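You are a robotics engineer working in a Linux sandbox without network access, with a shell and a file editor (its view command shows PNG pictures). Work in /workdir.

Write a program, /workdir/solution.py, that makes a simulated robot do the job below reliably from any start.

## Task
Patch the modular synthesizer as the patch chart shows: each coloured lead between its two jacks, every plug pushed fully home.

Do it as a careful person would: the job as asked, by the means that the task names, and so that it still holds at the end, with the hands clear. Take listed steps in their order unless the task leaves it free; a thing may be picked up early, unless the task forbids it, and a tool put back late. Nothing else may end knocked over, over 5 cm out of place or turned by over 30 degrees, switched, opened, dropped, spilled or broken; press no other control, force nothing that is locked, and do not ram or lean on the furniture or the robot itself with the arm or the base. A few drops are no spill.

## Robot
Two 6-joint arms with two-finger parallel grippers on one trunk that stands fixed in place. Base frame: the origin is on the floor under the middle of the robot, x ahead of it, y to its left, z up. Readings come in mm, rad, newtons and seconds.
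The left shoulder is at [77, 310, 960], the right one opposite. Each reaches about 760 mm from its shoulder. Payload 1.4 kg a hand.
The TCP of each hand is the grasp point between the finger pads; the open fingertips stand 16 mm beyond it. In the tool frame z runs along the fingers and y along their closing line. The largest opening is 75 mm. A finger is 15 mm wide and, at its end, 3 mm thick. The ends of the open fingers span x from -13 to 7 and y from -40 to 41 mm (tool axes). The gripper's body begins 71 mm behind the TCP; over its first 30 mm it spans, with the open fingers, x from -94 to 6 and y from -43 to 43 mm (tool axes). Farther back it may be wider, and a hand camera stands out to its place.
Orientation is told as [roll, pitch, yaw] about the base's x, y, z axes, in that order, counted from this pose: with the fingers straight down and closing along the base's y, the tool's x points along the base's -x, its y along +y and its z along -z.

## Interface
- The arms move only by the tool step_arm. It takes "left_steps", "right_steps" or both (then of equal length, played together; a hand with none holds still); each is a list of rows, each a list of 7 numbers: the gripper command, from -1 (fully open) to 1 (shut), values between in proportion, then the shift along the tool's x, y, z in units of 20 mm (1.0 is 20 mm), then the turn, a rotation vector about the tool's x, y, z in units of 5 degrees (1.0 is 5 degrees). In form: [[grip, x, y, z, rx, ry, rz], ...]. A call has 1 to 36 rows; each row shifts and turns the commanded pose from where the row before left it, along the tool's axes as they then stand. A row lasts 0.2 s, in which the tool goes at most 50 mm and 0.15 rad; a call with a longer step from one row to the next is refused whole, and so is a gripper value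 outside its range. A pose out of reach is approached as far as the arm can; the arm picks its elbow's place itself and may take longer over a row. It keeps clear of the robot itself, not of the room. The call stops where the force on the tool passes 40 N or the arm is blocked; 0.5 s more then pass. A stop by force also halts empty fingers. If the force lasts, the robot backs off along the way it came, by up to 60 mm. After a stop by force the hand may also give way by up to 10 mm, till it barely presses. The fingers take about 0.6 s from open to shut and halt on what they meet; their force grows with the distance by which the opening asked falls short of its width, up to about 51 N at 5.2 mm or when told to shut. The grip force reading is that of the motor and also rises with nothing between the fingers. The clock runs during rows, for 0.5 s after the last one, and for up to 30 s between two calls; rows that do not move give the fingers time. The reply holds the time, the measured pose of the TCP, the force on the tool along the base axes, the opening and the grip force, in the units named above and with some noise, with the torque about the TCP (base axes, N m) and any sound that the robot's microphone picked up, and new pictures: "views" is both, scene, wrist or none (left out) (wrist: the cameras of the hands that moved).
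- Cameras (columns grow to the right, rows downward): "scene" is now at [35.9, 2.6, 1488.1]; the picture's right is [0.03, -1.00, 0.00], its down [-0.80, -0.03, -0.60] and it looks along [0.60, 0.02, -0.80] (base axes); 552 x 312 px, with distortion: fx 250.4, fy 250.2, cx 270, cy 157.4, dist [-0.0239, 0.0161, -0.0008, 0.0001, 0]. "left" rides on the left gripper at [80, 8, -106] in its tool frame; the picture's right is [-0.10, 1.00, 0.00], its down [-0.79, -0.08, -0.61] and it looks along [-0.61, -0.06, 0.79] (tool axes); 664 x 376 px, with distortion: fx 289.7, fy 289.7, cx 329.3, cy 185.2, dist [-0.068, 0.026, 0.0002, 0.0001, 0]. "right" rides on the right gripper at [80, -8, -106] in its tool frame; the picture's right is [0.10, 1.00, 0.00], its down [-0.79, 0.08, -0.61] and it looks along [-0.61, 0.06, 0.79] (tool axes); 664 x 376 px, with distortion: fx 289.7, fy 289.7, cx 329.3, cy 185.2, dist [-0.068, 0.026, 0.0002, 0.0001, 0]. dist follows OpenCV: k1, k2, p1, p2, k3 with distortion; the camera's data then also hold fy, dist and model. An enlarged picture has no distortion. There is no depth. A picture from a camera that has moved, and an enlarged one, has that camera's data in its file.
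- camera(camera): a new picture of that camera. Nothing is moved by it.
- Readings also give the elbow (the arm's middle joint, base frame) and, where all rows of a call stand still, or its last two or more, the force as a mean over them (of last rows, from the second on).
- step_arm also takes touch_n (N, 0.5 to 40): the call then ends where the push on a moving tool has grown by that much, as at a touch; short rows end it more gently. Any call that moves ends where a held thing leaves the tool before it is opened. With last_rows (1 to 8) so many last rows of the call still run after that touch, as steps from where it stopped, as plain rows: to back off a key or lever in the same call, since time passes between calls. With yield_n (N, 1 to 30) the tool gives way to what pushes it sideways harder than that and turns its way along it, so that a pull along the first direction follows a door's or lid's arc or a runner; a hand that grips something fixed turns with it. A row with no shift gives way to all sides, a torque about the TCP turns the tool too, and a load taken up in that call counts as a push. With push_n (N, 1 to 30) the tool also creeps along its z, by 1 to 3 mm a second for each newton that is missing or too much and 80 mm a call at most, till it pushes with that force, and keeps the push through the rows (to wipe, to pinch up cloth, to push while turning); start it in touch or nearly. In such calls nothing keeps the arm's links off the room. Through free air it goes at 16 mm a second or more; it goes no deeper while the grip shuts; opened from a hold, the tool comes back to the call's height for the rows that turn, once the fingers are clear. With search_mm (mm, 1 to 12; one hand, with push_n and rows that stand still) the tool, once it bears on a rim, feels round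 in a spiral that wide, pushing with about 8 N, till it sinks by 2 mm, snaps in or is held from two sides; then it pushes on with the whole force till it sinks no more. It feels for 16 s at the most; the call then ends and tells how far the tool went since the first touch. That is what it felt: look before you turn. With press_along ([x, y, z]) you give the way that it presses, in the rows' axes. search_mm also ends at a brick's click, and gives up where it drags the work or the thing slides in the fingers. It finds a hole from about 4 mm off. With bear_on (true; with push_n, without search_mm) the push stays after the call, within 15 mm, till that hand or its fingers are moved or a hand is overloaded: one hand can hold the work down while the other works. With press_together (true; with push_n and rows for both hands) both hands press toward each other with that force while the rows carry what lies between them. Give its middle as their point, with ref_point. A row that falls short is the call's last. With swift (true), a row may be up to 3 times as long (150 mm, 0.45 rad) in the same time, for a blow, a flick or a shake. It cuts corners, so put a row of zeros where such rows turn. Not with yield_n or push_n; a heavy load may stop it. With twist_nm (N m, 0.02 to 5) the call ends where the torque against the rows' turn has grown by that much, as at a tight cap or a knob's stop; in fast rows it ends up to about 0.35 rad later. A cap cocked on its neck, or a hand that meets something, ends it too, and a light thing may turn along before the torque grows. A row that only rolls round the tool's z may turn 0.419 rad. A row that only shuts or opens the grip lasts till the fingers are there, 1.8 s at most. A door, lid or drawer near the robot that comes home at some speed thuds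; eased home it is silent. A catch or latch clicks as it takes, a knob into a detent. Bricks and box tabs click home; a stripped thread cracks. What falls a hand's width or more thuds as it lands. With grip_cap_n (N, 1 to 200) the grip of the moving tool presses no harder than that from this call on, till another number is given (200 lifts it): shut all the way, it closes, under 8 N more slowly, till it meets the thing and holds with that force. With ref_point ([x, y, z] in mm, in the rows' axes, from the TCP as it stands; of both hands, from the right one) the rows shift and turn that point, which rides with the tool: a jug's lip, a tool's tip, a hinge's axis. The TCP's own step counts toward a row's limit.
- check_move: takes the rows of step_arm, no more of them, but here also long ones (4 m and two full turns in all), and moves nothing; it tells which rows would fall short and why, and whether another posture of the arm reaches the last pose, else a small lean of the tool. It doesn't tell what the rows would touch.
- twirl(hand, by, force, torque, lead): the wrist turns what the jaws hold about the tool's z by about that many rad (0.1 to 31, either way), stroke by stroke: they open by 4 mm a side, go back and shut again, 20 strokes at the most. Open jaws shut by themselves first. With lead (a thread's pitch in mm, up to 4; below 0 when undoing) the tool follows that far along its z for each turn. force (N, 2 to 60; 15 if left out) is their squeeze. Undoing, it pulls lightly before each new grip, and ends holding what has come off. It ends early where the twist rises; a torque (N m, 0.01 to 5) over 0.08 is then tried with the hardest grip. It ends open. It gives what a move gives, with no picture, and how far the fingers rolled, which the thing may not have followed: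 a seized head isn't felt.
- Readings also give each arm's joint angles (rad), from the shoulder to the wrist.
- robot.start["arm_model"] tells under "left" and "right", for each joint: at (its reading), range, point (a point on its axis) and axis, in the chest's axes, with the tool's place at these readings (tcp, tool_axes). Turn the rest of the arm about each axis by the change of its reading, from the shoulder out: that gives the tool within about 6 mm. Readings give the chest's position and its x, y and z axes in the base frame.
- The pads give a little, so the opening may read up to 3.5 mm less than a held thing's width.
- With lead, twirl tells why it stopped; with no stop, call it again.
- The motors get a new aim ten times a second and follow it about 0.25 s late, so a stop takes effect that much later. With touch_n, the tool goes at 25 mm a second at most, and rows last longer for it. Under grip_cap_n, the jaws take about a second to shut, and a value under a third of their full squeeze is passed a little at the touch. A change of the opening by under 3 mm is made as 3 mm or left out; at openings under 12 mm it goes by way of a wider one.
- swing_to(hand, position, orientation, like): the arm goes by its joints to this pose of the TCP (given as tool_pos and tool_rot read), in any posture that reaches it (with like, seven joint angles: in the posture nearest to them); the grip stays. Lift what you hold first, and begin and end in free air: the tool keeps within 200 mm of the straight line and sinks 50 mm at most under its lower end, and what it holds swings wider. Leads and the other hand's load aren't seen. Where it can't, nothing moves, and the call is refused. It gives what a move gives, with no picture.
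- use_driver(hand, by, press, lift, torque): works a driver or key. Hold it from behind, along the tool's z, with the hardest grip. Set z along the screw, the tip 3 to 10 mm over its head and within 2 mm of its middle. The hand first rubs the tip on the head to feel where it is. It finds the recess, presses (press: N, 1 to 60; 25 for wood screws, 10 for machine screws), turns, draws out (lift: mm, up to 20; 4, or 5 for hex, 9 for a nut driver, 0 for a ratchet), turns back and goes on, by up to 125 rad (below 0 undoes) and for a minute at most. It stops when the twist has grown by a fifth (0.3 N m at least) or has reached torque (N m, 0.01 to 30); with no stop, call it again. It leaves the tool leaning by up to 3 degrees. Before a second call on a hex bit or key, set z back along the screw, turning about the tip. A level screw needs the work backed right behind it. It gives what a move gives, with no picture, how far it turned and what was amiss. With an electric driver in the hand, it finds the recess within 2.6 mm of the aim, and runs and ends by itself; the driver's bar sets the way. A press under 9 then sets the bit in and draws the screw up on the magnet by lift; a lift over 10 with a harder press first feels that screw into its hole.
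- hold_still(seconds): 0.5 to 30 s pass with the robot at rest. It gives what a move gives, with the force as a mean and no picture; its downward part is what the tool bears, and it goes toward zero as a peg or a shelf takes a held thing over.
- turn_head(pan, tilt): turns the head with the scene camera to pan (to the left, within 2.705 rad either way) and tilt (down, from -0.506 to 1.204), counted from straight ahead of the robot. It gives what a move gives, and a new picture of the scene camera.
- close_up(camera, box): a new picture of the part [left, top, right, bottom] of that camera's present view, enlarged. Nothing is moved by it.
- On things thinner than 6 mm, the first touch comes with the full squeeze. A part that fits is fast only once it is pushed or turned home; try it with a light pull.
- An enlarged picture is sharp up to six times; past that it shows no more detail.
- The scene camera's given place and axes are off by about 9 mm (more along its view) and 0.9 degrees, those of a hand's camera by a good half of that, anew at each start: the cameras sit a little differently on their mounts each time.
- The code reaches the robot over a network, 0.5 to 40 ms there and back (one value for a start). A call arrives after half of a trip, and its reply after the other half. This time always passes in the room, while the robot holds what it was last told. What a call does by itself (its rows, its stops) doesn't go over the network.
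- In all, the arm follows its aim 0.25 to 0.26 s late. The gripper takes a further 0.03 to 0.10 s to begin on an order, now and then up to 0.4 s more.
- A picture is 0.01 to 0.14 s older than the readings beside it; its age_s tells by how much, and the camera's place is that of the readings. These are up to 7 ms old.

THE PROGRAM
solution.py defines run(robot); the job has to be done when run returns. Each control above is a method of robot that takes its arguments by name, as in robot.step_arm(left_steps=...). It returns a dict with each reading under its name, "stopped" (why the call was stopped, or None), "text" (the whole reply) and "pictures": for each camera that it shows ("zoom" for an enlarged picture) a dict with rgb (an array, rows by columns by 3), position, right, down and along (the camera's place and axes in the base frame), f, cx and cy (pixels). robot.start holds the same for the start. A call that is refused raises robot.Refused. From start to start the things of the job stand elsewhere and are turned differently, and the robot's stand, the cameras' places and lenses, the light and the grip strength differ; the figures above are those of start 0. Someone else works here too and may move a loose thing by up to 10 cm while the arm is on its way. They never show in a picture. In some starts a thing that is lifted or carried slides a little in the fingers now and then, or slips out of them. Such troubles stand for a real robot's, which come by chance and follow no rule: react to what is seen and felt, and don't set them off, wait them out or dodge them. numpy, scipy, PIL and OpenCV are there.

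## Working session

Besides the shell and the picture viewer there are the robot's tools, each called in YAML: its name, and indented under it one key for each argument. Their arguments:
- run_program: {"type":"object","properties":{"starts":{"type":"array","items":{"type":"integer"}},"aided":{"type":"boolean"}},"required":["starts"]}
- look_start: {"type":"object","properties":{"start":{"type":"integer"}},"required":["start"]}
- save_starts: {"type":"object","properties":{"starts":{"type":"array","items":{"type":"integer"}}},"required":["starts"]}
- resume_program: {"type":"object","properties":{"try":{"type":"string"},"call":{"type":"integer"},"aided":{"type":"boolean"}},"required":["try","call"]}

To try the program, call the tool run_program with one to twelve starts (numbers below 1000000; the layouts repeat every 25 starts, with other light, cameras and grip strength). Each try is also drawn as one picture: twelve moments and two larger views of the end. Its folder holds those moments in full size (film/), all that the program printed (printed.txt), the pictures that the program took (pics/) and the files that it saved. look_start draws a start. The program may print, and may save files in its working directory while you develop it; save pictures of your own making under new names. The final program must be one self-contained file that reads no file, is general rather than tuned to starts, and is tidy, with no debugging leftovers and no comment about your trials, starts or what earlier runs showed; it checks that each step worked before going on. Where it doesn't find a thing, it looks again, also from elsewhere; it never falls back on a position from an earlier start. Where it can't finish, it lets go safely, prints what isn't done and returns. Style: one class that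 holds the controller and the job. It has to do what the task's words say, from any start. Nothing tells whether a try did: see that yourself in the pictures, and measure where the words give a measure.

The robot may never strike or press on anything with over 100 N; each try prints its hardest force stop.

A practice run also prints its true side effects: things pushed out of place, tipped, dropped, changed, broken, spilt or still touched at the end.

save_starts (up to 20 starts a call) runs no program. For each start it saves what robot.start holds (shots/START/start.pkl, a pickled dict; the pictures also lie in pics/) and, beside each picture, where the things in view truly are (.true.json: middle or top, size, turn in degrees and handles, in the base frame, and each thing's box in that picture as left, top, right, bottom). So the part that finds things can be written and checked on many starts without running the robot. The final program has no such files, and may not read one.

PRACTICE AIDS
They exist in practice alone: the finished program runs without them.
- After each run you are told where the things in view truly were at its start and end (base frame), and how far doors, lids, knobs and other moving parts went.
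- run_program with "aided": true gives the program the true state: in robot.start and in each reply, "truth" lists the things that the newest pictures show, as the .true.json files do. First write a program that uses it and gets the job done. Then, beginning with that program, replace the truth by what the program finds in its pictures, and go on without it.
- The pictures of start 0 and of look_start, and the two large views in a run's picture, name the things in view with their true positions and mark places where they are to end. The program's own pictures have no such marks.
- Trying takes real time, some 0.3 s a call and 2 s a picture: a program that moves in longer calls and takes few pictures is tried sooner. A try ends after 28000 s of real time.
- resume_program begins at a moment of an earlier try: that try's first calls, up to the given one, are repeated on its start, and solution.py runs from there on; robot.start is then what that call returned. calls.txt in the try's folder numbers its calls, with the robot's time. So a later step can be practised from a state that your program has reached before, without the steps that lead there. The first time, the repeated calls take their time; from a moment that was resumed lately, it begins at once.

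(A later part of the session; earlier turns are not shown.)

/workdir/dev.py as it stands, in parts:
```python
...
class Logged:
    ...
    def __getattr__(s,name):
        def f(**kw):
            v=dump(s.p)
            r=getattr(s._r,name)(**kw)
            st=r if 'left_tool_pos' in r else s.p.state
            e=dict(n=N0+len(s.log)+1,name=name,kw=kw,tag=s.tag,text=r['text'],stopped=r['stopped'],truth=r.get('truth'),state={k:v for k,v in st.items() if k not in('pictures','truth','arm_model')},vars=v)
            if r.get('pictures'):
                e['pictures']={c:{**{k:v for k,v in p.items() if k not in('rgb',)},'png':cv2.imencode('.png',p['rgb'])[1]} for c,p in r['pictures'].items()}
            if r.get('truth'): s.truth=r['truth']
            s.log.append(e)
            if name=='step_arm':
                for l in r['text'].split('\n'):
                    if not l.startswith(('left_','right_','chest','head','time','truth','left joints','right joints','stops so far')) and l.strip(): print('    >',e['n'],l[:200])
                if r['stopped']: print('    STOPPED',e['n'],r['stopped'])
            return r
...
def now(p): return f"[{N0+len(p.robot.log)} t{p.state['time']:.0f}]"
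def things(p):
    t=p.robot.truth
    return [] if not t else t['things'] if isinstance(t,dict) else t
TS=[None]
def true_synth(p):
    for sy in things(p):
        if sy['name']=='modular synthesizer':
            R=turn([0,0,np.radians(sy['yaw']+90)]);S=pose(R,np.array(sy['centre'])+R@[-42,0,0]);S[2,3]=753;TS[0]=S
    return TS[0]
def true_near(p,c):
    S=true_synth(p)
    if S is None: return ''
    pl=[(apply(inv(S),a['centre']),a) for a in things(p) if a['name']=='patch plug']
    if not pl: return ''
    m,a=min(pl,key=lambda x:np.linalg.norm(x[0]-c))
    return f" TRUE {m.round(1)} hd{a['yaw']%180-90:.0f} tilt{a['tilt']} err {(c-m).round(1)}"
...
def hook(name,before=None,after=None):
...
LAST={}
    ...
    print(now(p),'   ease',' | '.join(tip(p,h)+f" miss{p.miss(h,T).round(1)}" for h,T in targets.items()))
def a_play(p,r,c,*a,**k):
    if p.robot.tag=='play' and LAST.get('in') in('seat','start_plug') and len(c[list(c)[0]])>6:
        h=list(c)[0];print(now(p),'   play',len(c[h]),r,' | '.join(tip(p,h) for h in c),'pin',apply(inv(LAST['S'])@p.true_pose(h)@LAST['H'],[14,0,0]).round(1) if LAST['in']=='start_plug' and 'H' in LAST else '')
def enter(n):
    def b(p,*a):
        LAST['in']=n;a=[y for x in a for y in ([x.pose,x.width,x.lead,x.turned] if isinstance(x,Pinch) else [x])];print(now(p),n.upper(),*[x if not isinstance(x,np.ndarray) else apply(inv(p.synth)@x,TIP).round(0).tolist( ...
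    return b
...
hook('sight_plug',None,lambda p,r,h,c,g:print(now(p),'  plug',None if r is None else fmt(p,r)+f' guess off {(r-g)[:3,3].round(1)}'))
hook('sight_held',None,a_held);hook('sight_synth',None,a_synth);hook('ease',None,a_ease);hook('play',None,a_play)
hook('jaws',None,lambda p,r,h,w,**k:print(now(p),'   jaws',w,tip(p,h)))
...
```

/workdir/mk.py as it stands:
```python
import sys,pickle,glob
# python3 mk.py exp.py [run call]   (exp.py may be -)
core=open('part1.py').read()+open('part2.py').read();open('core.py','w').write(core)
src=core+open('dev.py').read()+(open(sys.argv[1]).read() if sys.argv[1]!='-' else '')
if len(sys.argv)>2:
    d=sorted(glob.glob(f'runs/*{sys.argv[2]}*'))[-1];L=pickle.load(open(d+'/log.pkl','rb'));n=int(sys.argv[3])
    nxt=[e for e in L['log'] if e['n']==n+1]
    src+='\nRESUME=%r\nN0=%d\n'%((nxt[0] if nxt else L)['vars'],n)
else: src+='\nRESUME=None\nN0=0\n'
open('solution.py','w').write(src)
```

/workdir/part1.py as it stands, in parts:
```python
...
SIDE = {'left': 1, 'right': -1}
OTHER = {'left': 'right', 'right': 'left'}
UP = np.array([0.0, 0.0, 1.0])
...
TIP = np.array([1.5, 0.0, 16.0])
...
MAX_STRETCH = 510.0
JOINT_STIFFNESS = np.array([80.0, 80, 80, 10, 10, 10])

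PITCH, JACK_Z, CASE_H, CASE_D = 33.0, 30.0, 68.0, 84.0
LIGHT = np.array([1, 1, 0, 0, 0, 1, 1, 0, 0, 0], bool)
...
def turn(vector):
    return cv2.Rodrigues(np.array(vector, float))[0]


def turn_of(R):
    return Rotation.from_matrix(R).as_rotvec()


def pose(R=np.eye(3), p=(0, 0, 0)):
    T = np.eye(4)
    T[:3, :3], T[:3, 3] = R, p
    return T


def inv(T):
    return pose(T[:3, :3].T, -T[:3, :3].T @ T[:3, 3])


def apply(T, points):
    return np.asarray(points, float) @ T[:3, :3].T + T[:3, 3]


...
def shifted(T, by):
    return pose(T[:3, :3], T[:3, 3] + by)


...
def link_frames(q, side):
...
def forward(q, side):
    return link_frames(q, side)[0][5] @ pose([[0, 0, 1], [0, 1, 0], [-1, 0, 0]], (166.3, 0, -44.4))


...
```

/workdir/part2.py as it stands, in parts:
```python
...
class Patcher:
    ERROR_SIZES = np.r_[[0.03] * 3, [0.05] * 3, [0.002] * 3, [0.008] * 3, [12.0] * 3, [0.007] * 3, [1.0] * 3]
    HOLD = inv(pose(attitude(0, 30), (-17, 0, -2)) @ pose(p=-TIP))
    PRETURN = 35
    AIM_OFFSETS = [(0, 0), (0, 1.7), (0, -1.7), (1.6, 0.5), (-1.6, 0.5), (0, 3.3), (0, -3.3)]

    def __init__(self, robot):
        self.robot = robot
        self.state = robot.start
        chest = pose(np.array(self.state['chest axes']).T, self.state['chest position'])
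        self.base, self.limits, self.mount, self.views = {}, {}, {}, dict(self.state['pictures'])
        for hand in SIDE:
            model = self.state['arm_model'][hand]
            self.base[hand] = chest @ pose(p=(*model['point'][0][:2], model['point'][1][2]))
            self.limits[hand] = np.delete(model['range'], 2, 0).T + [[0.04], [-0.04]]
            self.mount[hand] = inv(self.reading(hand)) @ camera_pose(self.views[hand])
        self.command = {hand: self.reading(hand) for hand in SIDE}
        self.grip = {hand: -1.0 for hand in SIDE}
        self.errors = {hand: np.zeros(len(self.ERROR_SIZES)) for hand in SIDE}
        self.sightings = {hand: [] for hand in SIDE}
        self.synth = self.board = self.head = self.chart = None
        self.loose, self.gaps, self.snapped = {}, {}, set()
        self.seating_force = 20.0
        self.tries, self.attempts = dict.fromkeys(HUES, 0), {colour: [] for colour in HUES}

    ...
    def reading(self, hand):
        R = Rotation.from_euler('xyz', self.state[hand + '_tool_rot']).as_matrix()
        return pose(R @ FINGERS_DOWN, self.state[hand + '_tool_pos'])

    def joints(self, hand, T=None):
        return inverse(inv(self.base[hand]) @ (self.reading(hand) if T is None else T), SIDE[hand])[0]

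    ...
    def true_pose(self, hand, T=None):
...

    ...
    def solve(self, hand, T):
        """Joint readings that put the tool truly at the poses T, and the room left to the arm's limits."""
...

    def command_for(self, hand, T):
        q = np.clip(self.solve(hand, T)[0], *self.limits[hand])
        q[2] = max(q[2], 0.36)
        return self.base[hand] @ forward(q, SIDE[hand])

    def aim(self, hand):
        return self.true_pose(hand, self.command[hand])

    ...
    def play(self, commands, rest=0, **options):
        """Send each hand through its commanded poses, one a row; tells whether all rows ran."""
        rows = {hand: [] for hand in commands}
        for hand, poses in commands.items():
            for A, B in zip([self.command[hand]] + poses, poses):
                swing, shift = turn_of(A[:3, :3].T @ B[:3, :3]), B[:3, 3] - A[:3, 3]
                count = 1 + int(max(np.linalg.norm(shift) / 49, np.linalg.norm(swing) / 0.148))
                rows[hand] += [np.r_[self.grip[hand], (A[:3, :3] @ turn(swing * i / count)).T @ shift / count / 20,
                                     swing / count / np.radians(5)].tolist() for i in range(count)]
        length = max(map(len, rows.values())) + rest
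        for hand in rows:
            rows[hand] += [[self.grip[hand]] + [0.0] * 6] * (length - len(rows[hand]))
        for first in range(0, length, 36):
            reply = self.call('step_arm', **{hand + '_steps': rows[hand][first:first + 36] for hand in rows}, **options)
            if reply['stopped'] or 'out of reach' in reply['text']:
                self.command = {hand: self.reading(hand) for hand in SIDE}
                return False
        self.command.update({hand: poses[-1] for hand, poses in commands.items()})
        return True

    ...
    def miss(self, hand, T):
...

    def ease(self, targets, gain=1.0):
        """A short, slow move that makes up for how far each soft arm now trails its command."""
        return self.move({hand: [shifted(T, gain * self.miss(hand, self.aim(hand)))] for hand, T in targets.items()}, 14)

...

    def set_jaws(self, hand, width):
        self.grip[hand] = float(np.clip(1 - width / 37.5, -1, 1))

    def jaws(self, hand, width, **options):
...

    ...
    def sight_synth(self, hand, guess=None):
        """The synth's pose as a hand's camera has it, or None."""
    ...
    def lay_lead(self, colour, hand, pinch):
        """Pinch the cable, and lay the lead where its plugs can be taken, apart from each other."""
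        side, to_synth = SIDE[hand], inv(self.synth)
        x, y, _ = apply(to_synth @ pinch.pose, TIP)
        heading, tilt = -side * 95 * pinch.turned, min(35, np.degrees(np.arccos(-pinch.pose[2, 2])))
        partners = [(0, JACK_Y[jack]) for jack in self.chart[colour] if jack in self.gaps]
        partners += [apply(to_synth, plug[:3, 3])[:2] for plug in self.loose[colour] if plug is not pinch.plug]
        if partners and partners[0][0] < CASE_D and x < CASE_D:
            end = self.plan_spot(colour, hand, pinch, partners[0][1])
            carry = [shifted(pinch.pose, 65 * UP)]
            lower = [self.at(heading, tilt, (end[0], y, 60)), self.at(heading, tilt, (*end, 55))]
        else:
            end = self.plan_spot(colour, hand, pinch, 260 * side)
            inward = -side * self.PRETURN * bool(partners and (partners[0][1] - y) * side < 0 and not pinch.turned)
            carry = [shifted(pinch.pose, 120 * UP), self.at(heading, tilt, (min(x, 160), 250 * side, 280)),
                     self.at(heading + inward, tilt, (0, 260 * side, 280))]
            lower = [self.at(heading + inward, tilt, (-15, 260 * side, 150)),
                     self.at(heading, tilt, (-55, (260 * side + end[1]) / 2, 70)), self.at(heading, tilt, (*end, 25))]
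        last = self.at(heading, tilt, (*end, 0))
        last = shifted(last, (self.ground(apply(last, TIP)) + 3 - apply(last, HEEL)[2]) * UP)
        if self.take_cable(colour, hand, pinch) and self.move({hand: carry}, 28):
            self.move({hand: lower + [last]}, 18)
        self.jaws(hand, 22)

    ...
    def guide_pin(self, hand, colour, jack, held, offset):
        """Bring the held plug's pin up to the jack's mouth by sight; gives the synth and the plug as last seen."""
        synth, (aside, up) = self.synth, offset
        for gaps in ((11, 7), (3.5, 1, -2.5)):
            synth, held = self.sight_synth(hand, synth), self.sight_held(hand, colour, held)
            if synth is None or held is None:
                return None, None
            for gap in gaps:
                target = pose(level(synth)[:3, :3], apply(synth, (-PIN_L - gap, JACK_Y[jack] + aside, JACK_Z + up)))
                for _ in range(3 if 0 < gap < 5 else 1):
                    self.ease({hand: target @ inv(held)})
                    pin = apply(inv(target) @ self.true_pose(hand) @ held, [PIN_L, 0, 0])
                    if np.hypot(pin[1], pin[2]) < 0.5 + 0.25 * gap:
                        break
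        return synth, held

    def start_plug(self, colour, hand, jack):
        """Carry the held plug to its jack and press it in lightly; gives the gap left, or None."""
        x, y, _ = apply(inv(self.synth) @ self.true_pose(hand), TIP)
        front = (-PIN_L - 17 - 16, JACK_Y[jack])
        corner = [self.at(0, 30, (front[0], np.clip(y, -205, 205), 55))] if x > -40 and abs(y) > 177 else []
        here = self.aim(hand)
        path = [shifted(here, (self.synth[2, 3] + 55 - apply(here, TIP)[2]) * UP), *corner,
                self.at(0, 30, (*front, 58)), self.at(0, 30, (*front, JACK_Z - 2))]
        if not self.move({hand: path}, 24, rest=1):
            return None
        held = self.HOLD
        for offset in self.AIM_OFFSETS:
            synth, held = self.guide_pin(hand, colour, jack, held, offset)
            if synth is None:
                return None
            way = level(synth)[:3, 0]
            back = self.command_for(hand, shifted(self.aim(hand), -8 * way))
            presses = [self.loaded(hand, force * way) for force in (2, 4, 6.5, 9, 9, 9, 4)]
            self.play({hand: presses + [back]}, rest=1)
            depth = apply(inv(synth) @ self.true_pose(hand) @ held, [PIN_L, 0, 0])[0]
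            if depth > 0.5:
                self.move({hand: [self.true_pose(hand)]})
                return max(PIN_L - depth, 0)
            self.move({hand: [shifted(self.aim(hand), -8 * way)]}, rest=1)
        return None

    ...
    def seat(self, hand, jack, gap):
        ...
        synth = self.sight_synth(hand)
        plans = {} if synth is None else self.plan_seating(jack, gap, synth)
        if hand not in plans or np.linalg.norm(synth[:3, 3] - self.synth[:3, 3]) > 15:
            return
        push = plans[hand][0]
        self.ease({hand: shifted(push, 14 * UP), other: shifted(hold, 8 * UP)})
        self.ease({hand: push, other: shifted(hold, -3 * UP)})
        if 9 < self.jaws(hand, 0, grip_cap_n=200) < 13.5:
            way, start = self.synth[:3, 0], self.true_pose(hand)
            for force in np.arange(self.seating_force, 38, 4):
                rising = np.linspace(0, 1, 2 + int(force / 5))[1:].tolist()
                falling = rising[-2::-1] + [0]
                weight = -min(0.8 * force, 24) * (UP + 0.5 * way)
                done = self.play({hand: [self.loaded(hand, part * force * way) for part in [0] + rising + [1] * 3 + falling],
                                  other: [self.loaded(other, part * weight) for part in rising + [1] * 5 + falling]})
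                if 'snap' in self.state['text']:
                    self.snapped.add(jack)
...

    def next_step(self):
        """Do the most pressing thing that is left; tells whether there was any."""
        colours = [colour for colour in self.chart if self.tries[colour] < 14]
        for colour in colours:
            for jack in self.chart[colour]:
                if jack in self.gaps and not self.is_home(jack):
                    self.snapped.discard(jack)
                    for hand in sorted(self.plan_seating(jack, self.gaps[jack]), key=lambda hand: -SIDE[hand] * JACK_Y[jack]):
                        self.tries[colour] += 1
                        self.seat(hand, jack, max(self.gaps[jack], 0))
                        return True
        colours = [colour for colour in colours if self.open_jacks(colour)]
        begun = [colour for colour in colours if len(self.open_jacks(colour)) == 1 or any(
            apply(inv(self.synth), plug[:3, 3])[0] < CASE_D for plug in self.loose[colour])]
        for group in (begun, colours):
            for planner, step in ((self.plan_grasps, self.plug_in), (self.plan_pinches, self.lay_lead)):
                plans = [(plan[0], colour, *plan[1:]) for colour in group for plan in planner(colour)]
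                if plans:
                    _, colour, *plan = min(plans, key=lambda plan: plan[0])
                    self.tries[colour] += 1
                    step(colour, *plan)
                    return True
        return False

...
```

```bash
cd /workdir && python3 - <<'E'
s=open('part2.py').read()
def rep(a,b,new):
    global s
    s=s[:s.index(a)]+new+s[s.index(b):]
rep("    def command_for(self","    def aim(self",'''    def posture(self, hand, q):
        q = np.clip(q, *self.limits[hand])
        q[2] = max(q[2], 0.36)
        return self.base[hand] @ forward(q, SIDE[hand])

    def command_for(self, hand, T):
        return self.posture(hand, self.solve(hand, T)[0])

''')
s=s.replace('''                swing, shift = turn_of(A[:3, :3].T @ B[:3, :3]), B[:3, 3] - A[:3, 3]
                count = 1 + int(max(np.linalg.norm(shift) / 49''','''                wound = self.wound[hand] + 0.7 * (self.joints(hand, B) - self.joints(hand, A))
                self.wound[hand] = np.clip(wound, -JOINT_PLAY, JOINT_PLAY)
                swing, shift = turn_of(A[:3, :3].T @ B[:3, :3]), B[:3, 3] - A[:3, 3]
                count = 1 + int(max(np.linalg.norm(shift) / 49''')
s=s.replace("        self.grip = {hand: -1.0 for hand in SIDE}\n","        self.grip = {hand: -1.0 for hand in SIDE}\n        self.wound = {hand: np.zeros(6) for hand in SIDE}\n")
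rep("    def ease(self","    def set_jaws",'''    def ease(self, targets):
        """A short, slow move that makes up for the joints' lag, and for their friction where they turn back."""
        commands = {}
        for hand, T in targets.items():
            need = self.solve(hand, T)[0] - self.joints(hand)
            need += np.sign(need) * np.minimum(2.3 * np.abs(need), JOINT_PLAY - np.sign(need) * self.wound[hand])
            q, count = self.joints(hand, self.command[hand]), 1 + int(np.linalg.norm(self.miss(hand, T)) / 14)
            commands[hand] = [self.posture(hand, q + need * (i + 1) / count) for i in range(count)]
        return self.play(commands)

    def loaded(self, hand, command, force):
        """A command changed so that the soft arm, held where it is, presses with a force at its fingertips."""
        q = self.joints(hand)
        frames, axes = link_frames(q, SIDE[hand])
        tip, force = apply(forward(q, SIDE[hand]), TIP), self.base[hand][:3, :3].T @ force
        torque = [axis @ np.cross(tip - frame[:3, 3], force) / 1000 for frame, axis in zip(frames, axes)]
        return self.posture(hand, self.joints(hand, command) + torque / JOINT_STIFFNESS)

''')
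s=s.replace("presses = [self.loaded(hand, force * way)","presses = [self.loaded(hand, self.command[hand], force * way)")
s=s.replace("for gaps in ((11, 7), (3.5, 1, -2.5)):","for gaps in ((12, 8), (4, 1.2, -1.5)):").replace("< 0.5 + 0.25 * gap:","< 0.4 + 0.25 * gap:")
s=s.replace("    PRETURN = 35\n","")
s=s.replace("            inward = -side * self.PRETURN * bool(partners and (partners[0][1] - y) * side < 0 and not pinch.turned)\n","").replace("heading + inward","heading")
rep("            way, start = self.synth[:3, 0], self.true_pose(hand)","    def next_step(",'''            start = {each: self.true_pose(each) for each in SIDE}
            for force in np.arange(self.seating_force, 38, 4):
                done = self.stroke(hand, force, gap + self.miss(hand, start[hand]) @ self.synth[:3, 0])
                if 'snap' in self.state['text']:
                    self.snapped.add(jack)
                    self.seating_force = force
                if (jack in self.snapped or not done or np.linalg.norm(self.miss(other, start[other])) > 10
                        or np.linalg.norm(self.miss(hand, start[hand])) > gap + 6):
                    break
        self.jaws(hand, 24)

    def stroke(self, hand, force, gap):
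        """Press the gripped plug along its pin and ease off again, with the other hand's weight on the synth."""
        other, way = OTHER[hand], self.synth[:3, 0]
        home, top = shifted(self.reading(hand), max(gap, 0) * way), shifted(self.reading(other), -3 * UP)
        weight = -min(force + 2, 30) * (UP + 0.2 * way)
        rising = np.linspace(0, 1, 2 + int(force / 5))[1:].tolist()
        falling = rising[-2::-1] + [0]
        return self.play({hand: [self.loaded(hand, home, part * force * way) for part in [0] + rising + [1] * 3 + falling],
                          other: [self.loaded(other, top, part * weight) for part in rising + [1] * 5 + falling]})

''')
s=s.replace("self.seating_force = 20.0","self.seating_force = 22.0")
open('part2.py','w').write(s)
s=open('part1.py').read()
s=s.replace("10, 10, 10])\n","10, 10, 10])\nJOINT_PLAY = np.array([4.0, 8, 5, 6, 3, 2]) / 1000\n",1)
open('part1.py','w').write(s)
s=open('dev.py').read()
s=s[:s.index("def a_play(")]+s[s.index("def enter("):]
s=s.replace(";hook('play',None,a_play)",";hook('stroke',None,lambda p,r,h,f,g:print(now(p),'   stroke',f,round(g,1),r,' | '.join(tip(p,x)+str(p.state[x+'_ft_force']) for x in (h,OTHER[h]))))")
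s=s.replace("""    for sy in things(p):
        if sy['name']=='modular synthesizer':
            R=turn([0,0,np.radians(sy['yaw']+90)]);S=pose(R,np.array(sy['centre'])+R@[-42,0,0]);S[2,3]=753;TS[0]=S
""","""    for sy in things(p):
        if sy['name']=='modular synthesizer':
            R=turn([0,0,np.radians(sy['yaw']+90)]);S=pose(R,np.array(sy['centre'])+R@[-42,0,0]);S[2,3]=753;TS[0]=S
""")
s=s.replace("            if r.get('truth'): s.truth=r['truth']\n","            if r.get('truth'): s.truth=r['truth'];true_synth(s.p)\n")
open('dev.py','w').write(s)
E
cat > e1.py <<'E'
def STOP(p): return p.state['time']>105
def b_stroke(p,h,f,g):
    if 'cm' in LAST: return
    LAST['cm']=1;call=p.call;got={}
    def fake(name,**k): got.update(k);return dict(stopped='x',text='')
    c,w=dict(p.command),dict(p.wound);p.call=fake;_stroke(p,h,30,g);del p.call;p.command,p.wound=c,w
    print('CHECK',p.robot.check_move(**got)['text'][:600])
def a_stroke(p,r,h,f,g):
    S=p.sight_synth(h)
    if S is not None: print('       tip in seen synth',apply(inv(S)@p.true_pose(h),TIP).round(1),true_near(p,apply(inv(S)@p.true_pose(h),TIP)))
_stroke=Patcher.stroke
E
python3 - <<'E'
s=open('/workdir/e1.py').read()
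s+='''
def stroke(p,h,f,g):
    b_stroke(p,h,f,g);r=_stroke(p,h,f,g);st=p.state;a_stroke(p,r,h,f,g);p.state=st;return r
Patcher.stroke=stroke
'''
open('/workdir/e1.py','w').write(s)
E
python3 mk.py e1.py; python3 mock.py 007_start21 2>&1 | tail -1
```

```text
{7: 0, 4: 0, 1: 0, 2: 0, 8: 0, 6: 0, 5: 0, 0: 0} {0, 1, 2, 4, 5, 6, 7, 8} 378.29999999999893 241
```

run_program:
  starts: [21,6,0,10]
  aided: true

```text
start 21: the program ran to its end; ended at 126 s after 110 calls; force stops 0; side effects: none; picture: runs/018_start21/film.png
truly, at the start (base frame, mm): red patch lead middle [625.0, -75.0, 752.0]; patch plug middle [710.0, -53.0, 755.0], turned -90.0 degrees; patch plug middle [710.0, -97.0, 755.0], turned -90.0 degrees; yellow patch lead middle [625.0, 15.0, 752.0]; patch plug middle [710.0, 37.0, 755.0], turned -90.0 degrees; patch plug middle [710.0, -7.0, 755.0], turned -90.0 degrees; green patch lead middle [625.0, -255.0, 752.0]; patch plug middle [710.0, -233.0, 755.0], turned -90.0 degrees; patch plug middle [710.0, -277.0, 755.0], turned -90.0 degrees; blue patch lead middle [625.0, -165.0, 752.0]; patch plug middle [710.0, -143.0, 755.0], turned -90.0 degrees; patch plug middle [710.0, -187.0, 755.0], turned -90.0 degrees; modular synthesizer middle [492.0, -120.0, 791.0], turned -90.0 degrees; synthesizer work board middle [535.0, -120.0, 744.0], turned -90.0 degrees
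truly, at the end (base frame, mm): red patch lead middle [625.0, -75.0, 752.0]; patch plug middle [711.0, -53.0, 755.0], turned -90.0 degrees; patch plug middle [711.0, -97.0, 755.0], turned -90.0 degrees; yellow patch lead middle [625.0, 15.0, 752.0]; patch plug middle [711.0, 37.0, 755.0], turned -90.0 degrees; patch plug middle [711.0, -7.0, 755.0], turned -90.0 degrees; green patch lead middle [366.0, -153.0, 776.0]; patch plug middle [438.0, -104.0, 782.0], turned 91.0 degrees; patch plug middle [439.0, -202.0, 783.0], turned 89.0 degrees; blue patch lead middle [625.0, -165.0, 752.0]; patch plug middle [711.0, -143.0, 755.0], turned -90.0 degrees; patch plug middle [711.0, -187.0, 755.0], turned -90.0 degrees; modular synthesizer middle [493.0, -120.0, 791.0], turned -90.0 degrees
.  -1.   1.1] rot [ 0.2  5.4 -0.1] | in synth [-38.   13.5  34. ] hd-1 pitch5.2 TRUE [-39.  13.  34.] hd-1 tilt85 err [ 1.   0.5 -0. ]
[87 t98]    ease r tip[-44.   17.5  27.6] lag[-0.3 -2.4 -2.2] w11.2 miss[ 0.4 -0.4 -0.8]
[88 t99]    ease r tip[-40.1  16.   25.8] lag[-1.9 -0.3  1. ] w11.2 miss[0.6 0.9 1. ]
[89 t99]   synth by right (array([ 1.4, -1.4, -0.2]), array([ 0. ,  0.1, -0.2]))
[90 t99]   held foot [17.5 -1.   1.2] rot [ 0.2  5.8 -0. ] | in synth [-35.7  16.4  28.9] hd0 pitch0.1 TRUE [-37.  16.  28.] hd0 tilt90 err [1.3 0.4 0.9]
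[91 t100]    ease r tip[-34.5  15.8  25.8] lag[-1.6 -0.8  0.4] w11.2 miss[0.6 0.3 1. ]
[92 t101]    ease r tip[-30.6  16.5  27.3] lag[-1.1 -0.6  0.9] w11.2 miss[-0.4 -0.4 -0.5]
[93 t102]    ease r tip[-28.   16.2  27. ] lag[-2.3 -1.7  0.4] w11.2 miss[-0.3  0.  -0.2]
[95 t105]  -> 9.186937059384153
[96 t106]    jaws 24 r tip[-24.   17.8  26.3] lag[ 0.9 -0.8 -0.2] w24.1
[97 t106] SEAT right 4 9.186937059384153
[99 t110]   synth by right (array([1.8, 0.1, 0.6]), array([-0.,  0.,  0.]))
[100 t112]    ease r tip[-21.9  15.8  40.5] lag[ 0.1 -0.9  0.5] w24.1 miss[1.5 0.7 2.9] | l tip[24.7 77.1 77.5] lag[2.7 2.4 3.4] w0.0 miss[-0.6 -0.6  0.5]
[101 t112]    ease r tip[-18.5  16.2  30.6] lag[ 1.4 -0.5  1.8] w24.1 miss[-1.8  0.4 -1. ] | l tip[25.1 74.4 72.8] lag[3.7 0.3 9.1] w0.0 miss[-1.   2.  -5.8]
[102 t113]    jaws 0 r tip[-19.   16.5  30.3] lag[ 0.9 -0.2  1.5] w10.9
[103 t117]    stroke 22.0 9.2 True r tip[-12.7  15.9  30.4] lag[-2.9 -0.6  0.1] w10.9[-3.1, 0.7, 2.1] | l tip[25.2 73.8 73. ] lag[ 0.1 -0.5  3.1] w0.0[-5.3, 2.7, 0.6]
[104 t117]   synth by right (array([ 2.7, -1.7,  0.3]), array([ 0.1, -0. , -0.2]))
       tip in seen synth [-15.5  17.6  30.1]  TRUE [-14.  16.  29.] hd0 tilt92 err [-1.5  1.6  1.1]
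    > 105 heard: snap
[105 t121]    stroke 26.0 2.9 True r tip[-11.4  15.9  30.7] lag[-1.5 -0.   0.3] w10.9[-2.2, -0.6, 2.3] | l tip[25.7 73.2 73.3] lag[ 0.5 -0.5  3.2] w0.0[-1.1, 1.4, -1.5]
[106 t121]   synth by right (array([ 2.4, -1.7,  0.5]), array([-0. , -0. , -0.3]))
       tip in seen synth [-13.9  17.5  30.2]  TRUE [-13.  16.  29.] hd0 tilt92 err [-0.9  1.5  1.2]
[107 t122]    jaws 24 r tip[-10.8  15.4  30.4] lag[-0.9 -0.5  0. ] w24.1
[107 t122]  -> None
[110 t126] SURVEY True synth [ 0.18 -0.05] 0.1 true (array([ 451., -120.]), np.float64(0.0))
    jack 4 gap -1.4 True  TRUE [-13.  16.  29.] hd1 tilt92 err [2.9 0.5 1. ]
    jack 7 gap -1.6 True  TRUE [-12. -82.  30.] hd-1 tilt90 err [ 2.1 -0.5  0. ]
stopped early

start 6: the program ran to its end; ended at 138 s after 117 calls; force stops 1, the hardest at 40 N; side effects: none; picture: runs/018_start6/film.png
truly, at the start (base frame, mm): red patch lead middle [625.0, 125.0, 752.0]; patch plug middle [710.0, 147.0, 755.0], turned -90.0 degrees; patch plug middle [710.0, 103.0, 755.0], turned -90.0 degrees; yellow patch lead middle [625.0, 215.0, 752.0]; patch plug middle [710.0, 237.0, 755.0], turned -90.0 degrees; patch plug middle [710.0, 193.0, 755.0], turned -90.0 degrees; green patch lead middle [625.0, -55.0, 752.0]; patch plug middle [710.0, -33.0, 755.0], turned -90.0 degrees; patch plug middle [710.0, -77.0, 755.0], turned -90.0 degrees; blue patch lead middle [625.0, 35.0, 752.0]; patch plug middle [710.0, 57.0, 755.0], turned -90.0 degrees; patch plug middle [710.0, 13.0, 755.0], turned -90.0 degrees; modular synthesizer middle [492.0, 80.0, 791.0], turned -90.0 degrees; synthesizer work board middle [535.0, 80.0, 744.0], turned -90.0 degrees
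truly, at the end (base frame, mm): red patch lead middle [625.0, 125.0, 752.0]; patch plug middle [711.0, 147.0, 755.0], turned -90.0 degrees; patch plug middle [710.0, 103.0, 755.0], turned -90.0 degrees; yellow patch lead middle [350.0, 178.0, 780.0]; patch plug middle [437.0, 163.0, 783.0], turned 90.0 degrees; patch plug middle [434.0, 196.0, 783.0], turned 90.0 degrees; green patch lead middle [625.0, -55.0, 752.0]; patch plug middle [711.0, -33.0, 755.0], turned -90.0 degrees; patch plug middle [711.0, -77.0, 755.0], turned -90.0 degrees; blue patch lead middle [625.0, 35.0, 752.0]; patch plug middle [711.0, 57.0, 755.0], turned -90.0 degrees; patch plug middle [710.0, 13.0, 755.0], turned -90.0 degrees; modular synthesizer middle [492.0, 80.0, 791.0], turned -90.0 degrees
3.1  40.5] hd2 pitch4.6 TRUE [-34. 123.  40.] hd2 tilt86 err [0.4 0.1 0.5]
[94 t114]    ease l tip[-44.4 114.9  24.8] lag[5.8 5.2 7.4] w11.2 miss[ 1.1 -1.1  0.8]
[95 t114]    ease l tip[-39.5 114.6  26.1] lag[2.4 5.7 6.3] w11.2 miss[ 0.3 -0.9 -0.5]
[96 t114]   synth by left (array([ 0.5,  0.4, -0.4]), array([0. , 0.2, 0.3]))
[97 t114]   held foot [15.6  0.6  2. ] rot [0.9 7.2 1.2] | in synth [-35.8 114.8  30.2] hd0 pitch0.1 TRUE [-33. 114.  31.] hd-1 tilt91 err [-2.8  0.8 -0.8]
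[98 t115]    ease l tip[-31.7 114.2  26.1] lag[2.6 5.1 6. ] w11.2 miss[-1.5  1.2 -0.2]
[99 t116]    ease l tip[-29.8 115.1  26.5] lag[3.5 4.1 6.8] w11.2 miss[-0.6  0.3 -0.6]
[100 t117]    ease l tip[-30.  114.9  26.4] lag[4.8 3.3 7.9] w11.2 miss[-0.4  0.5 -0.5]
[101 t118]    ease l tip[-31.4 115.7  25.5] lag[4.3 2.9 7.7] w11.2 miss[ 1.  -0.2  0.4]
[102 t118]    ease l tip[-29.8 114.4  25.4] lag[1.7 3.  7.1] w11.2 miss[2.  1.  0.3]
[104 t121]  -> 9.440397844860382
[105 t122]    jaws 24 l tip[-22.8 118.5  25.5] lag[ 1.5  4.2 -0.3] w24.1
[106 t123] SEAT left 1 9.440397844860382
[108 t127]   synth by left (array([-0.3, -0.5,  0.6]), array([-0. ,  0.4,  0.1]))
[109 t129]    ease l tip[-23.7 116.1  43.2] lag[5.  6.2 6.3] w24.1 miss[ 0.9 -1.1  0.5] | r tip[21.5 53.7 75.9] lag[ -9.9  -8.4 -28.1] w0.0 miss[2.3 1.7 2.1]
[110 t129]    ease l tip[-24.5 116.   28.2] lag[3.5 7.1 5.1] w24.1 miss[ 1.6 -1.   1.5] | r tip[26.4 56.8 74.2] lag[ -5.6  -7.2 -11.9] w0.0 miss[-2.2 -1.1 -7.1]
[111 t130]    jaws 0 l tip[-24.6 114.8  28.2] lag[3.3 5.9 5. ] w11.2
    > 112 stopped in row 9 (right hand): the arm was blocked (hand on something outside); the commanded pose is now the measured one
    STOPPED 112 stopped in row 9 (right hand): the arm was blocked (hand on something outside); the commanded pose is now the measured one
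[112 t132]    stroke 26.0 9.4 False l tip[-20.6 117.6  28.5] lag[0. 0. 0.] w10.9[-2.6, -0.1, -3.2] | r tip[10.9 60.  72.1] lag[0. 0. 0.] w0.0[-7.0, -6.7, 5.1]
[113 t132]   synth by left (array([ 0.5,  2.1, -0.4]), array([0.2, 0.2, 0.5]))
       tip in seen synth [-20.2 115.7  28.5]  TRUE [-16. 116.  29.] hd0 tilt93 err [-4.2 -0.3 -0.5]
[114 t134]    jaws 24 l tip[-19.9 119.   29.3] lag[0.6 1.3 0.7] w24.1
[114 t134]  -> None
[117 t138] SURVEY True synth [-0.25  0.38] -0.1 true (array([450.,  80.]), np.float64(0.0))
    jack 1 gap 4.4 False  TRUE [-16. 116.  30.] hd0 tilt90 err [ 0.1 -0.5  0. ]
    jack 2 gap 1.6 True  TRUE [-13.  83.  30.] hd0 tilt91 err [-0.1 -0.5  0. ]
stopped early

start 0: the program ran to its end; ended at 126 s after 114 calls; force stops 0; side effects: none; picture: runs/018_start0/film.png
truly, at the start (base frame, mm): red patch lead middle [625.0, 25.0, 752.0]; patch plug middle [710.0, 47.0, 755.0], turned -90.0 degrees; patch plug middle [710.0, 3.0, 755.0], turned -90.0 degrees; yellow patch lead middle [625.0, 115.0, 752.0]; patch plug middle [710.0, 137.0, 755.0], turned -90.0 degrees; patch plug middle [710.0, 93.0, 755.0], turned -90.0 degrees; green patch lead middle [625.0, -155.0, 752.0]; patch plug middle [710.0, -133.0, 755.0], turned -90.0 degrees; patch plug middle [710.0, -177.0, 755.0], turned -90.0 degrees; blue patch lead middle [625.0, -65.0, 752.0]; patch plug middle [710.0, -43.0, 755.0], turned -90.0 degrees; patch plug middle [710.0, -87.0, 755.0], turned -90.0 degrees; modular synthesizer middle [492.0, -20.0, 791.0], turned -90.0 degrees; synthesizer work board middle [535.0, -20.0, 744.0], turned -90.0 degrees
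truly, at the end (base frame, mm): red patch lead middle [625.0, 25.0, 752.0]; patch plug middle [711.0, 47.0, 755.0], turned -90.0 degrees; patch plug middle [711.0, 3.0, 755.0], turned -90.0 degrees; yellow patch lead middle [354.0, 79.0, 778.0]; patch plug middle [439.0, 63.0, 783.0], turned 90.0 degrees; patch plug middle [439.0, 96.0, 782.0], turned 90.0 degrees; green patch lead middle [625.0, -155.0, 752.0]; patch plug middle [710.0, -133.0, 755.0], turned -90.0 degrees; patch plug middle [711.0, -177.0, 755.0], turned -90.0 degrees; blue patch lead middle [625.0, -65.0, 752.0]; patch plug middle [711.0, -43.0, 755.0], turned -90.0 degrees; patch plug middle [711.0, -87.0, 755.0], turned -90.0 degrees
r [-1.1  0.   0.8]
[92 t99]    ease l tip[-33.1 117.2  29.3] lag[-0.3  0.6  1. ] w11.1 miss[-1.  -0.9  1.5]
[93 t100]    ease l tip[-34.7 116.4  30.1] lag[ 0.9  1.4 -3.3] w11.1 miss[ 0.6 -0.3  0.7]
[94 t100]    ease l tip[-31.4 116.8  30.6] lag[ 0.8 -0.5  1. ] w11.1 miss[ 0.  -0.5  0.1]
[95 t101]    ease l tip[-31.1 115.5  30. ] lag[ 2.3 -0.7  0.5] w11.1 miss[-0.2  0.7  0.9]
[96 t102]    ease l tip[-30.9 117.2  31.2] lag[ 1.6  0.1 -2. ] w11.1 miss[-0.4 -1.  -0.4]
[97 t103]    ease l tip[-30.6 116.   30.3] lag[-0.2 -0.   0.3] w11.1 miss[1.9 0.2 0.4]
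[99 t106]  -> 11.18120994784874
[100 t107]    jaws 24 l tip[-26.7 115.7  29. ] lag[ 0.6  1.2 -0.1] w23.9
[101 t108] SEAT left 1 11.18120994784874
[103 t112]   synth by left (array([ 0.4, -0.3,  1.4]), array([0. , 0.1, 0.1]))
[104 t113]    ease l tip[-26.4 116.2  42.8] lag[1.  0.4 1.9] w23.9 miss[ 2.4 -1.1  1.7] | r tip[24.9 55.7 75.9] lag[ 3.5 -2.   1.7] w0.0 miss[-1.  -0.2  2.1]
[105 t113]    ease l tip[-22.4 115.7  31.2] lag[-0.9  2.7 -0.1] w23.9 miss[-1.5 -0.5 -0.6] | r tip[26.  58.  74.2] lag[5.4 0.7 8.9] w0.0 miss[-1.9 -2.5 -7.1]
[106 t114]    jaws 0 l tip[-22.4 115.4  31.7] lag[-0.9  2.4  0.4] w11.1
[107 t118]    stroke 22.0 11.2 True l tip[-17.  117.   31.6] lag[-5.5  1.5  0.1] w11.1[-5.4, 2.2, 2.1] | r tip[26.8 58.4 74.6] lag[ 0.6 -0.1  3.3] w0.0[-0.6, -0.5, 0.0]
[108 t118]   synth by left (array([2.2, 1.5, 1.5]), array([-0.1,  0.3,  0.4]))
       tip in seen synth [-18.5 115.6  30.1]  TRUE [-17. 116.  29.] hd0 tilt93 err [-1.5 -0.4  1.1]
    > 109 heard: snap
    > 109 stopped in row 11 (right hand): the arm was blocked (hand on something outside); the commanded pose is now the measured one
    STOPPED 109 stopped in row 11 (right hand): the arm was blocked (hand on something outside); the commanded pose is now the measured one
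[109 t121]    stroke 26.0 5.6 False l tip[-12.6 117.3  32.3] lag[0. 0. 0.] w11.1[-2.5, 0.8, 0.0] | r tip[30.8 58.  73.8] lag[0. 0. 0.] w0.0[1.7, -1.2, 0.6]
[110 t121]   synth by left (array([2.1, 1.9, 1.9]), array([0. , 0.2, 0.5]))
       tip in seen synth [-13.8 115.6  30.4]  TRUE [-12. 116.  29.] hd0 tilt92 err [-1.8 -0.4  1.4]
[111 t122]    jaws 24 l tip[-12.5 117.1  32.4] lag[ 0.1 -0.2  0.1] w23.9
[111 t122]  -> None
[114 t125] SURVEY True synth [0.24 0.28] -0.2 true (array([451., -20.]), np.float64(0.0))
    jack 1 gap 1.3 True  TRUE [-12. 116.  29.] hd0 tilt92 err [-0.8 -0.5  1. ]
    jack 2 gap -0.9 True  TRUE [-12.  83.  30.] hd0 tilt90 err [ 1.4 -0.5  0. ]
stopped early

start 10: the program ran to its end; ended at 141 s after 127 calls; force stops 1, the hardest at 40 N; side effects: none; picture: runs/018_start10/film.png
truly, at the start (base frame, mm): red patch lead middle [625.0, 75.0, 752.0]; patch plug middle [710.0, 97.0, 755.0], turned -90.0 degrees; patch plug middle [710.0, 53.0, 755.0], turned -90.0 degrees; yellow patch lead middle [625.0, 165.0, 752.0]; patch plug middle [710.0, 187.0, 755.0], turned -90.0 degrees; patch plug middle [710.0, 143.0, 755.0], turned -90.0 degrees; green patch lead middle [625.0, -105.0, 752.0]; patch plug middle [710.0, -83.0, 755.0], turned -90.0 degrees; patch plug middle [710.0, -127.0, 755.0], turned -90.0 degrees; blue patch lead middle [625.0, -15.0, 752.0]; patch plug middle [710.0, 7.0, 755.0], turned -90.0 degrees; patch plug middle [710.0, -37.0, 755.0], turned -90.0 degrees; modular synthesizer middle [492.0, 30.0, 791.0], turned -90.0 degrees; synthesizer work board middle [535.0, 30.0, 744.0], turned -90.0 degrees
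truly, at the end (base frame, mm): red patch lead middle [625.0, 75.0, 752.0]; patch plug middle [711.0, 97.0, 755.0], turned -90.0 degrees; patch plug middle [711.0, 53.0, 755.0], turned -90.0 degrees; yellow patch lead middle [625.0, 165.0, 752.0]; patch plug middle [711.0, 187.0, 755.0], turned -90.0 degrees; patch plug middle [711.0, 143.0, 755.0], turned -90.0 degrees; green patch lead middle [366.0, -3.0, 776.0]; patch plug middle [439.0, 46.0, 782.0], turned 90.0 degrees; patch plug middle [439.0, -52.0, 783.0], turned 89.0 degrees; blue patch lead middle [625.0, -15.0, 752.0]; patch plug middle [711.0, 7.0, 755.0], turned -90.0 degrees; patch plug middle [711.0, -37.0, 755.0], turned -90.0 degrees
 err [0.6 1.  1.2]
[106 t114]    ease r tip[-30.   16.4  24.6] lag[-0.8 -1.2  0.5] w11.0 miss[-1.  -0.5  0.5]
[107 t114]    ease r tip[-28.8  15.   24.7] lag[-0.6  0.5  0.6] w11.0 miss[0.5 0.8 0.4]
[108 t115]    ease r tip[-26.7  17.5  25.8] lag[ 0.2 -0.2  0.5] w11.0 miss[-1.5 -1.7 -0.8]
[109 t116]    ease r tip[-28.8  14.8  23.5] lag[ 0.6 -0.5 -3.4] w11.0 miss[0.5 1.  1.5]
[110 t117]    ease r tip[-26.5  16.7  27.3] lag[-0.4  0.7  1.1] w11.0 miss[ 0.9 -0.9 -2.3]
[112 t120]  -> 9.017528018229168
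[113 t121]    jaws 24 r tip[-21.1  17.7  26.8] lag[ 0.9 -1.1 -0.2] w24.0
[114 t122] SEAT right 4 9.017528018229168
[116 t125]   synth by right (array([ 1.2, -0.1,  1.7]), array([ 0. ,  0.1, -0.2]))
[117 t126]    ease r tip[-19.9  15.2  43.8] lag[1.6 1.1 2.6] w24.0 miss[-0.8  1.4  1. ] | l tip[23.6 77.7 76.5] lag[0.3 2.8 1.8] w0.0 miss[ 0.3 -1.2  1.5]
[118 t127]    ease r tip[-21.6  15.9  29.9] lag[-0.6 -3.3 -1. ] w24.0 miss[0.8 0.6 0.8] | l tip[27.1 75.4 73.1] lag[2.9 0.9 8.2] w0.0 miss[-2.9  1.  -6. ]
[119 t128]    jaws 0 r tip[-21.4  16.   30.3] lag[-0.5 -3.2 -0.6] w11.0
[120 t132]    stroke 26.0 9.0 True r tip[-14.8  14.7  30.6] lag[-2.2 -1.3  0.6] w11.0[-1.2, 2.2, 3.4] | l tip[27.  74.4 73.4] lag[ 0.4 -0.1  2.9] w0.0[-2.7, 1.2, 2.6]
[121 t132]   synth by right (array([ 2.7, -1.7,  1.5]), array([ 0.1,  0.1, -0.3]))
       tip in seen synth [-17.7  16.3  29. ]  TRUE [-14.  16.  29.] hd0 tilt92 err [-3.7  0.3  0. ]
    > 122 heard: snap
    > 122 stopped in row 16 (left hand): the force on the tool passed its limit at 40 N (the readings are from after the stop); the commanded pose is now the measured one
    STOPPED 122 stopped in row 16 (left hand): the force on the tool passed its limit at 40 N (the readings are from after the stop); the commanded pose is now the measured one
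[122 t136]    stroke 30.0 2.4 False r tip[-13.2  13.8  30.7] lag[0. 0. 0.] w11.0[0.4, 5.0, -0.7] | l tip[-59.4 102.7   7.1] lag[0. 0. 0.] w0.0[1.6, 0.0, -0.5]
[123 t136]   synth by right (array([ 2.8, -2.6,  1.6]), array([ 0. ,  0.3, -0.3]))
       tip in seen synth [-16.2  16.3  29.1]  TRUE [-12.  16.  29.] hd0 tilt92 err [-4.2  0.3  0.1]
[124 t137]    jaws 24 r tip[-11.9  12.1  31.2] lag[ 1.2 -1.6  0.4] w24.0
[124 t137]  -> None
[127 t141] SURVEY True synth [ 0.58 -0.08] 0.2 true (array([451.,  30.]), np.float64(0.0))
    jack 4 gap 0.6 True  TRUE [-12.  16.  29.] hd0 tilt92 err [-0.1  0.5  1. ]
    jack 7 gap 0.7 True  TRUE [-12. -82.  30.] hd-1 tilt90 err [-0.2 -0.5  0. ]
stopped early
```

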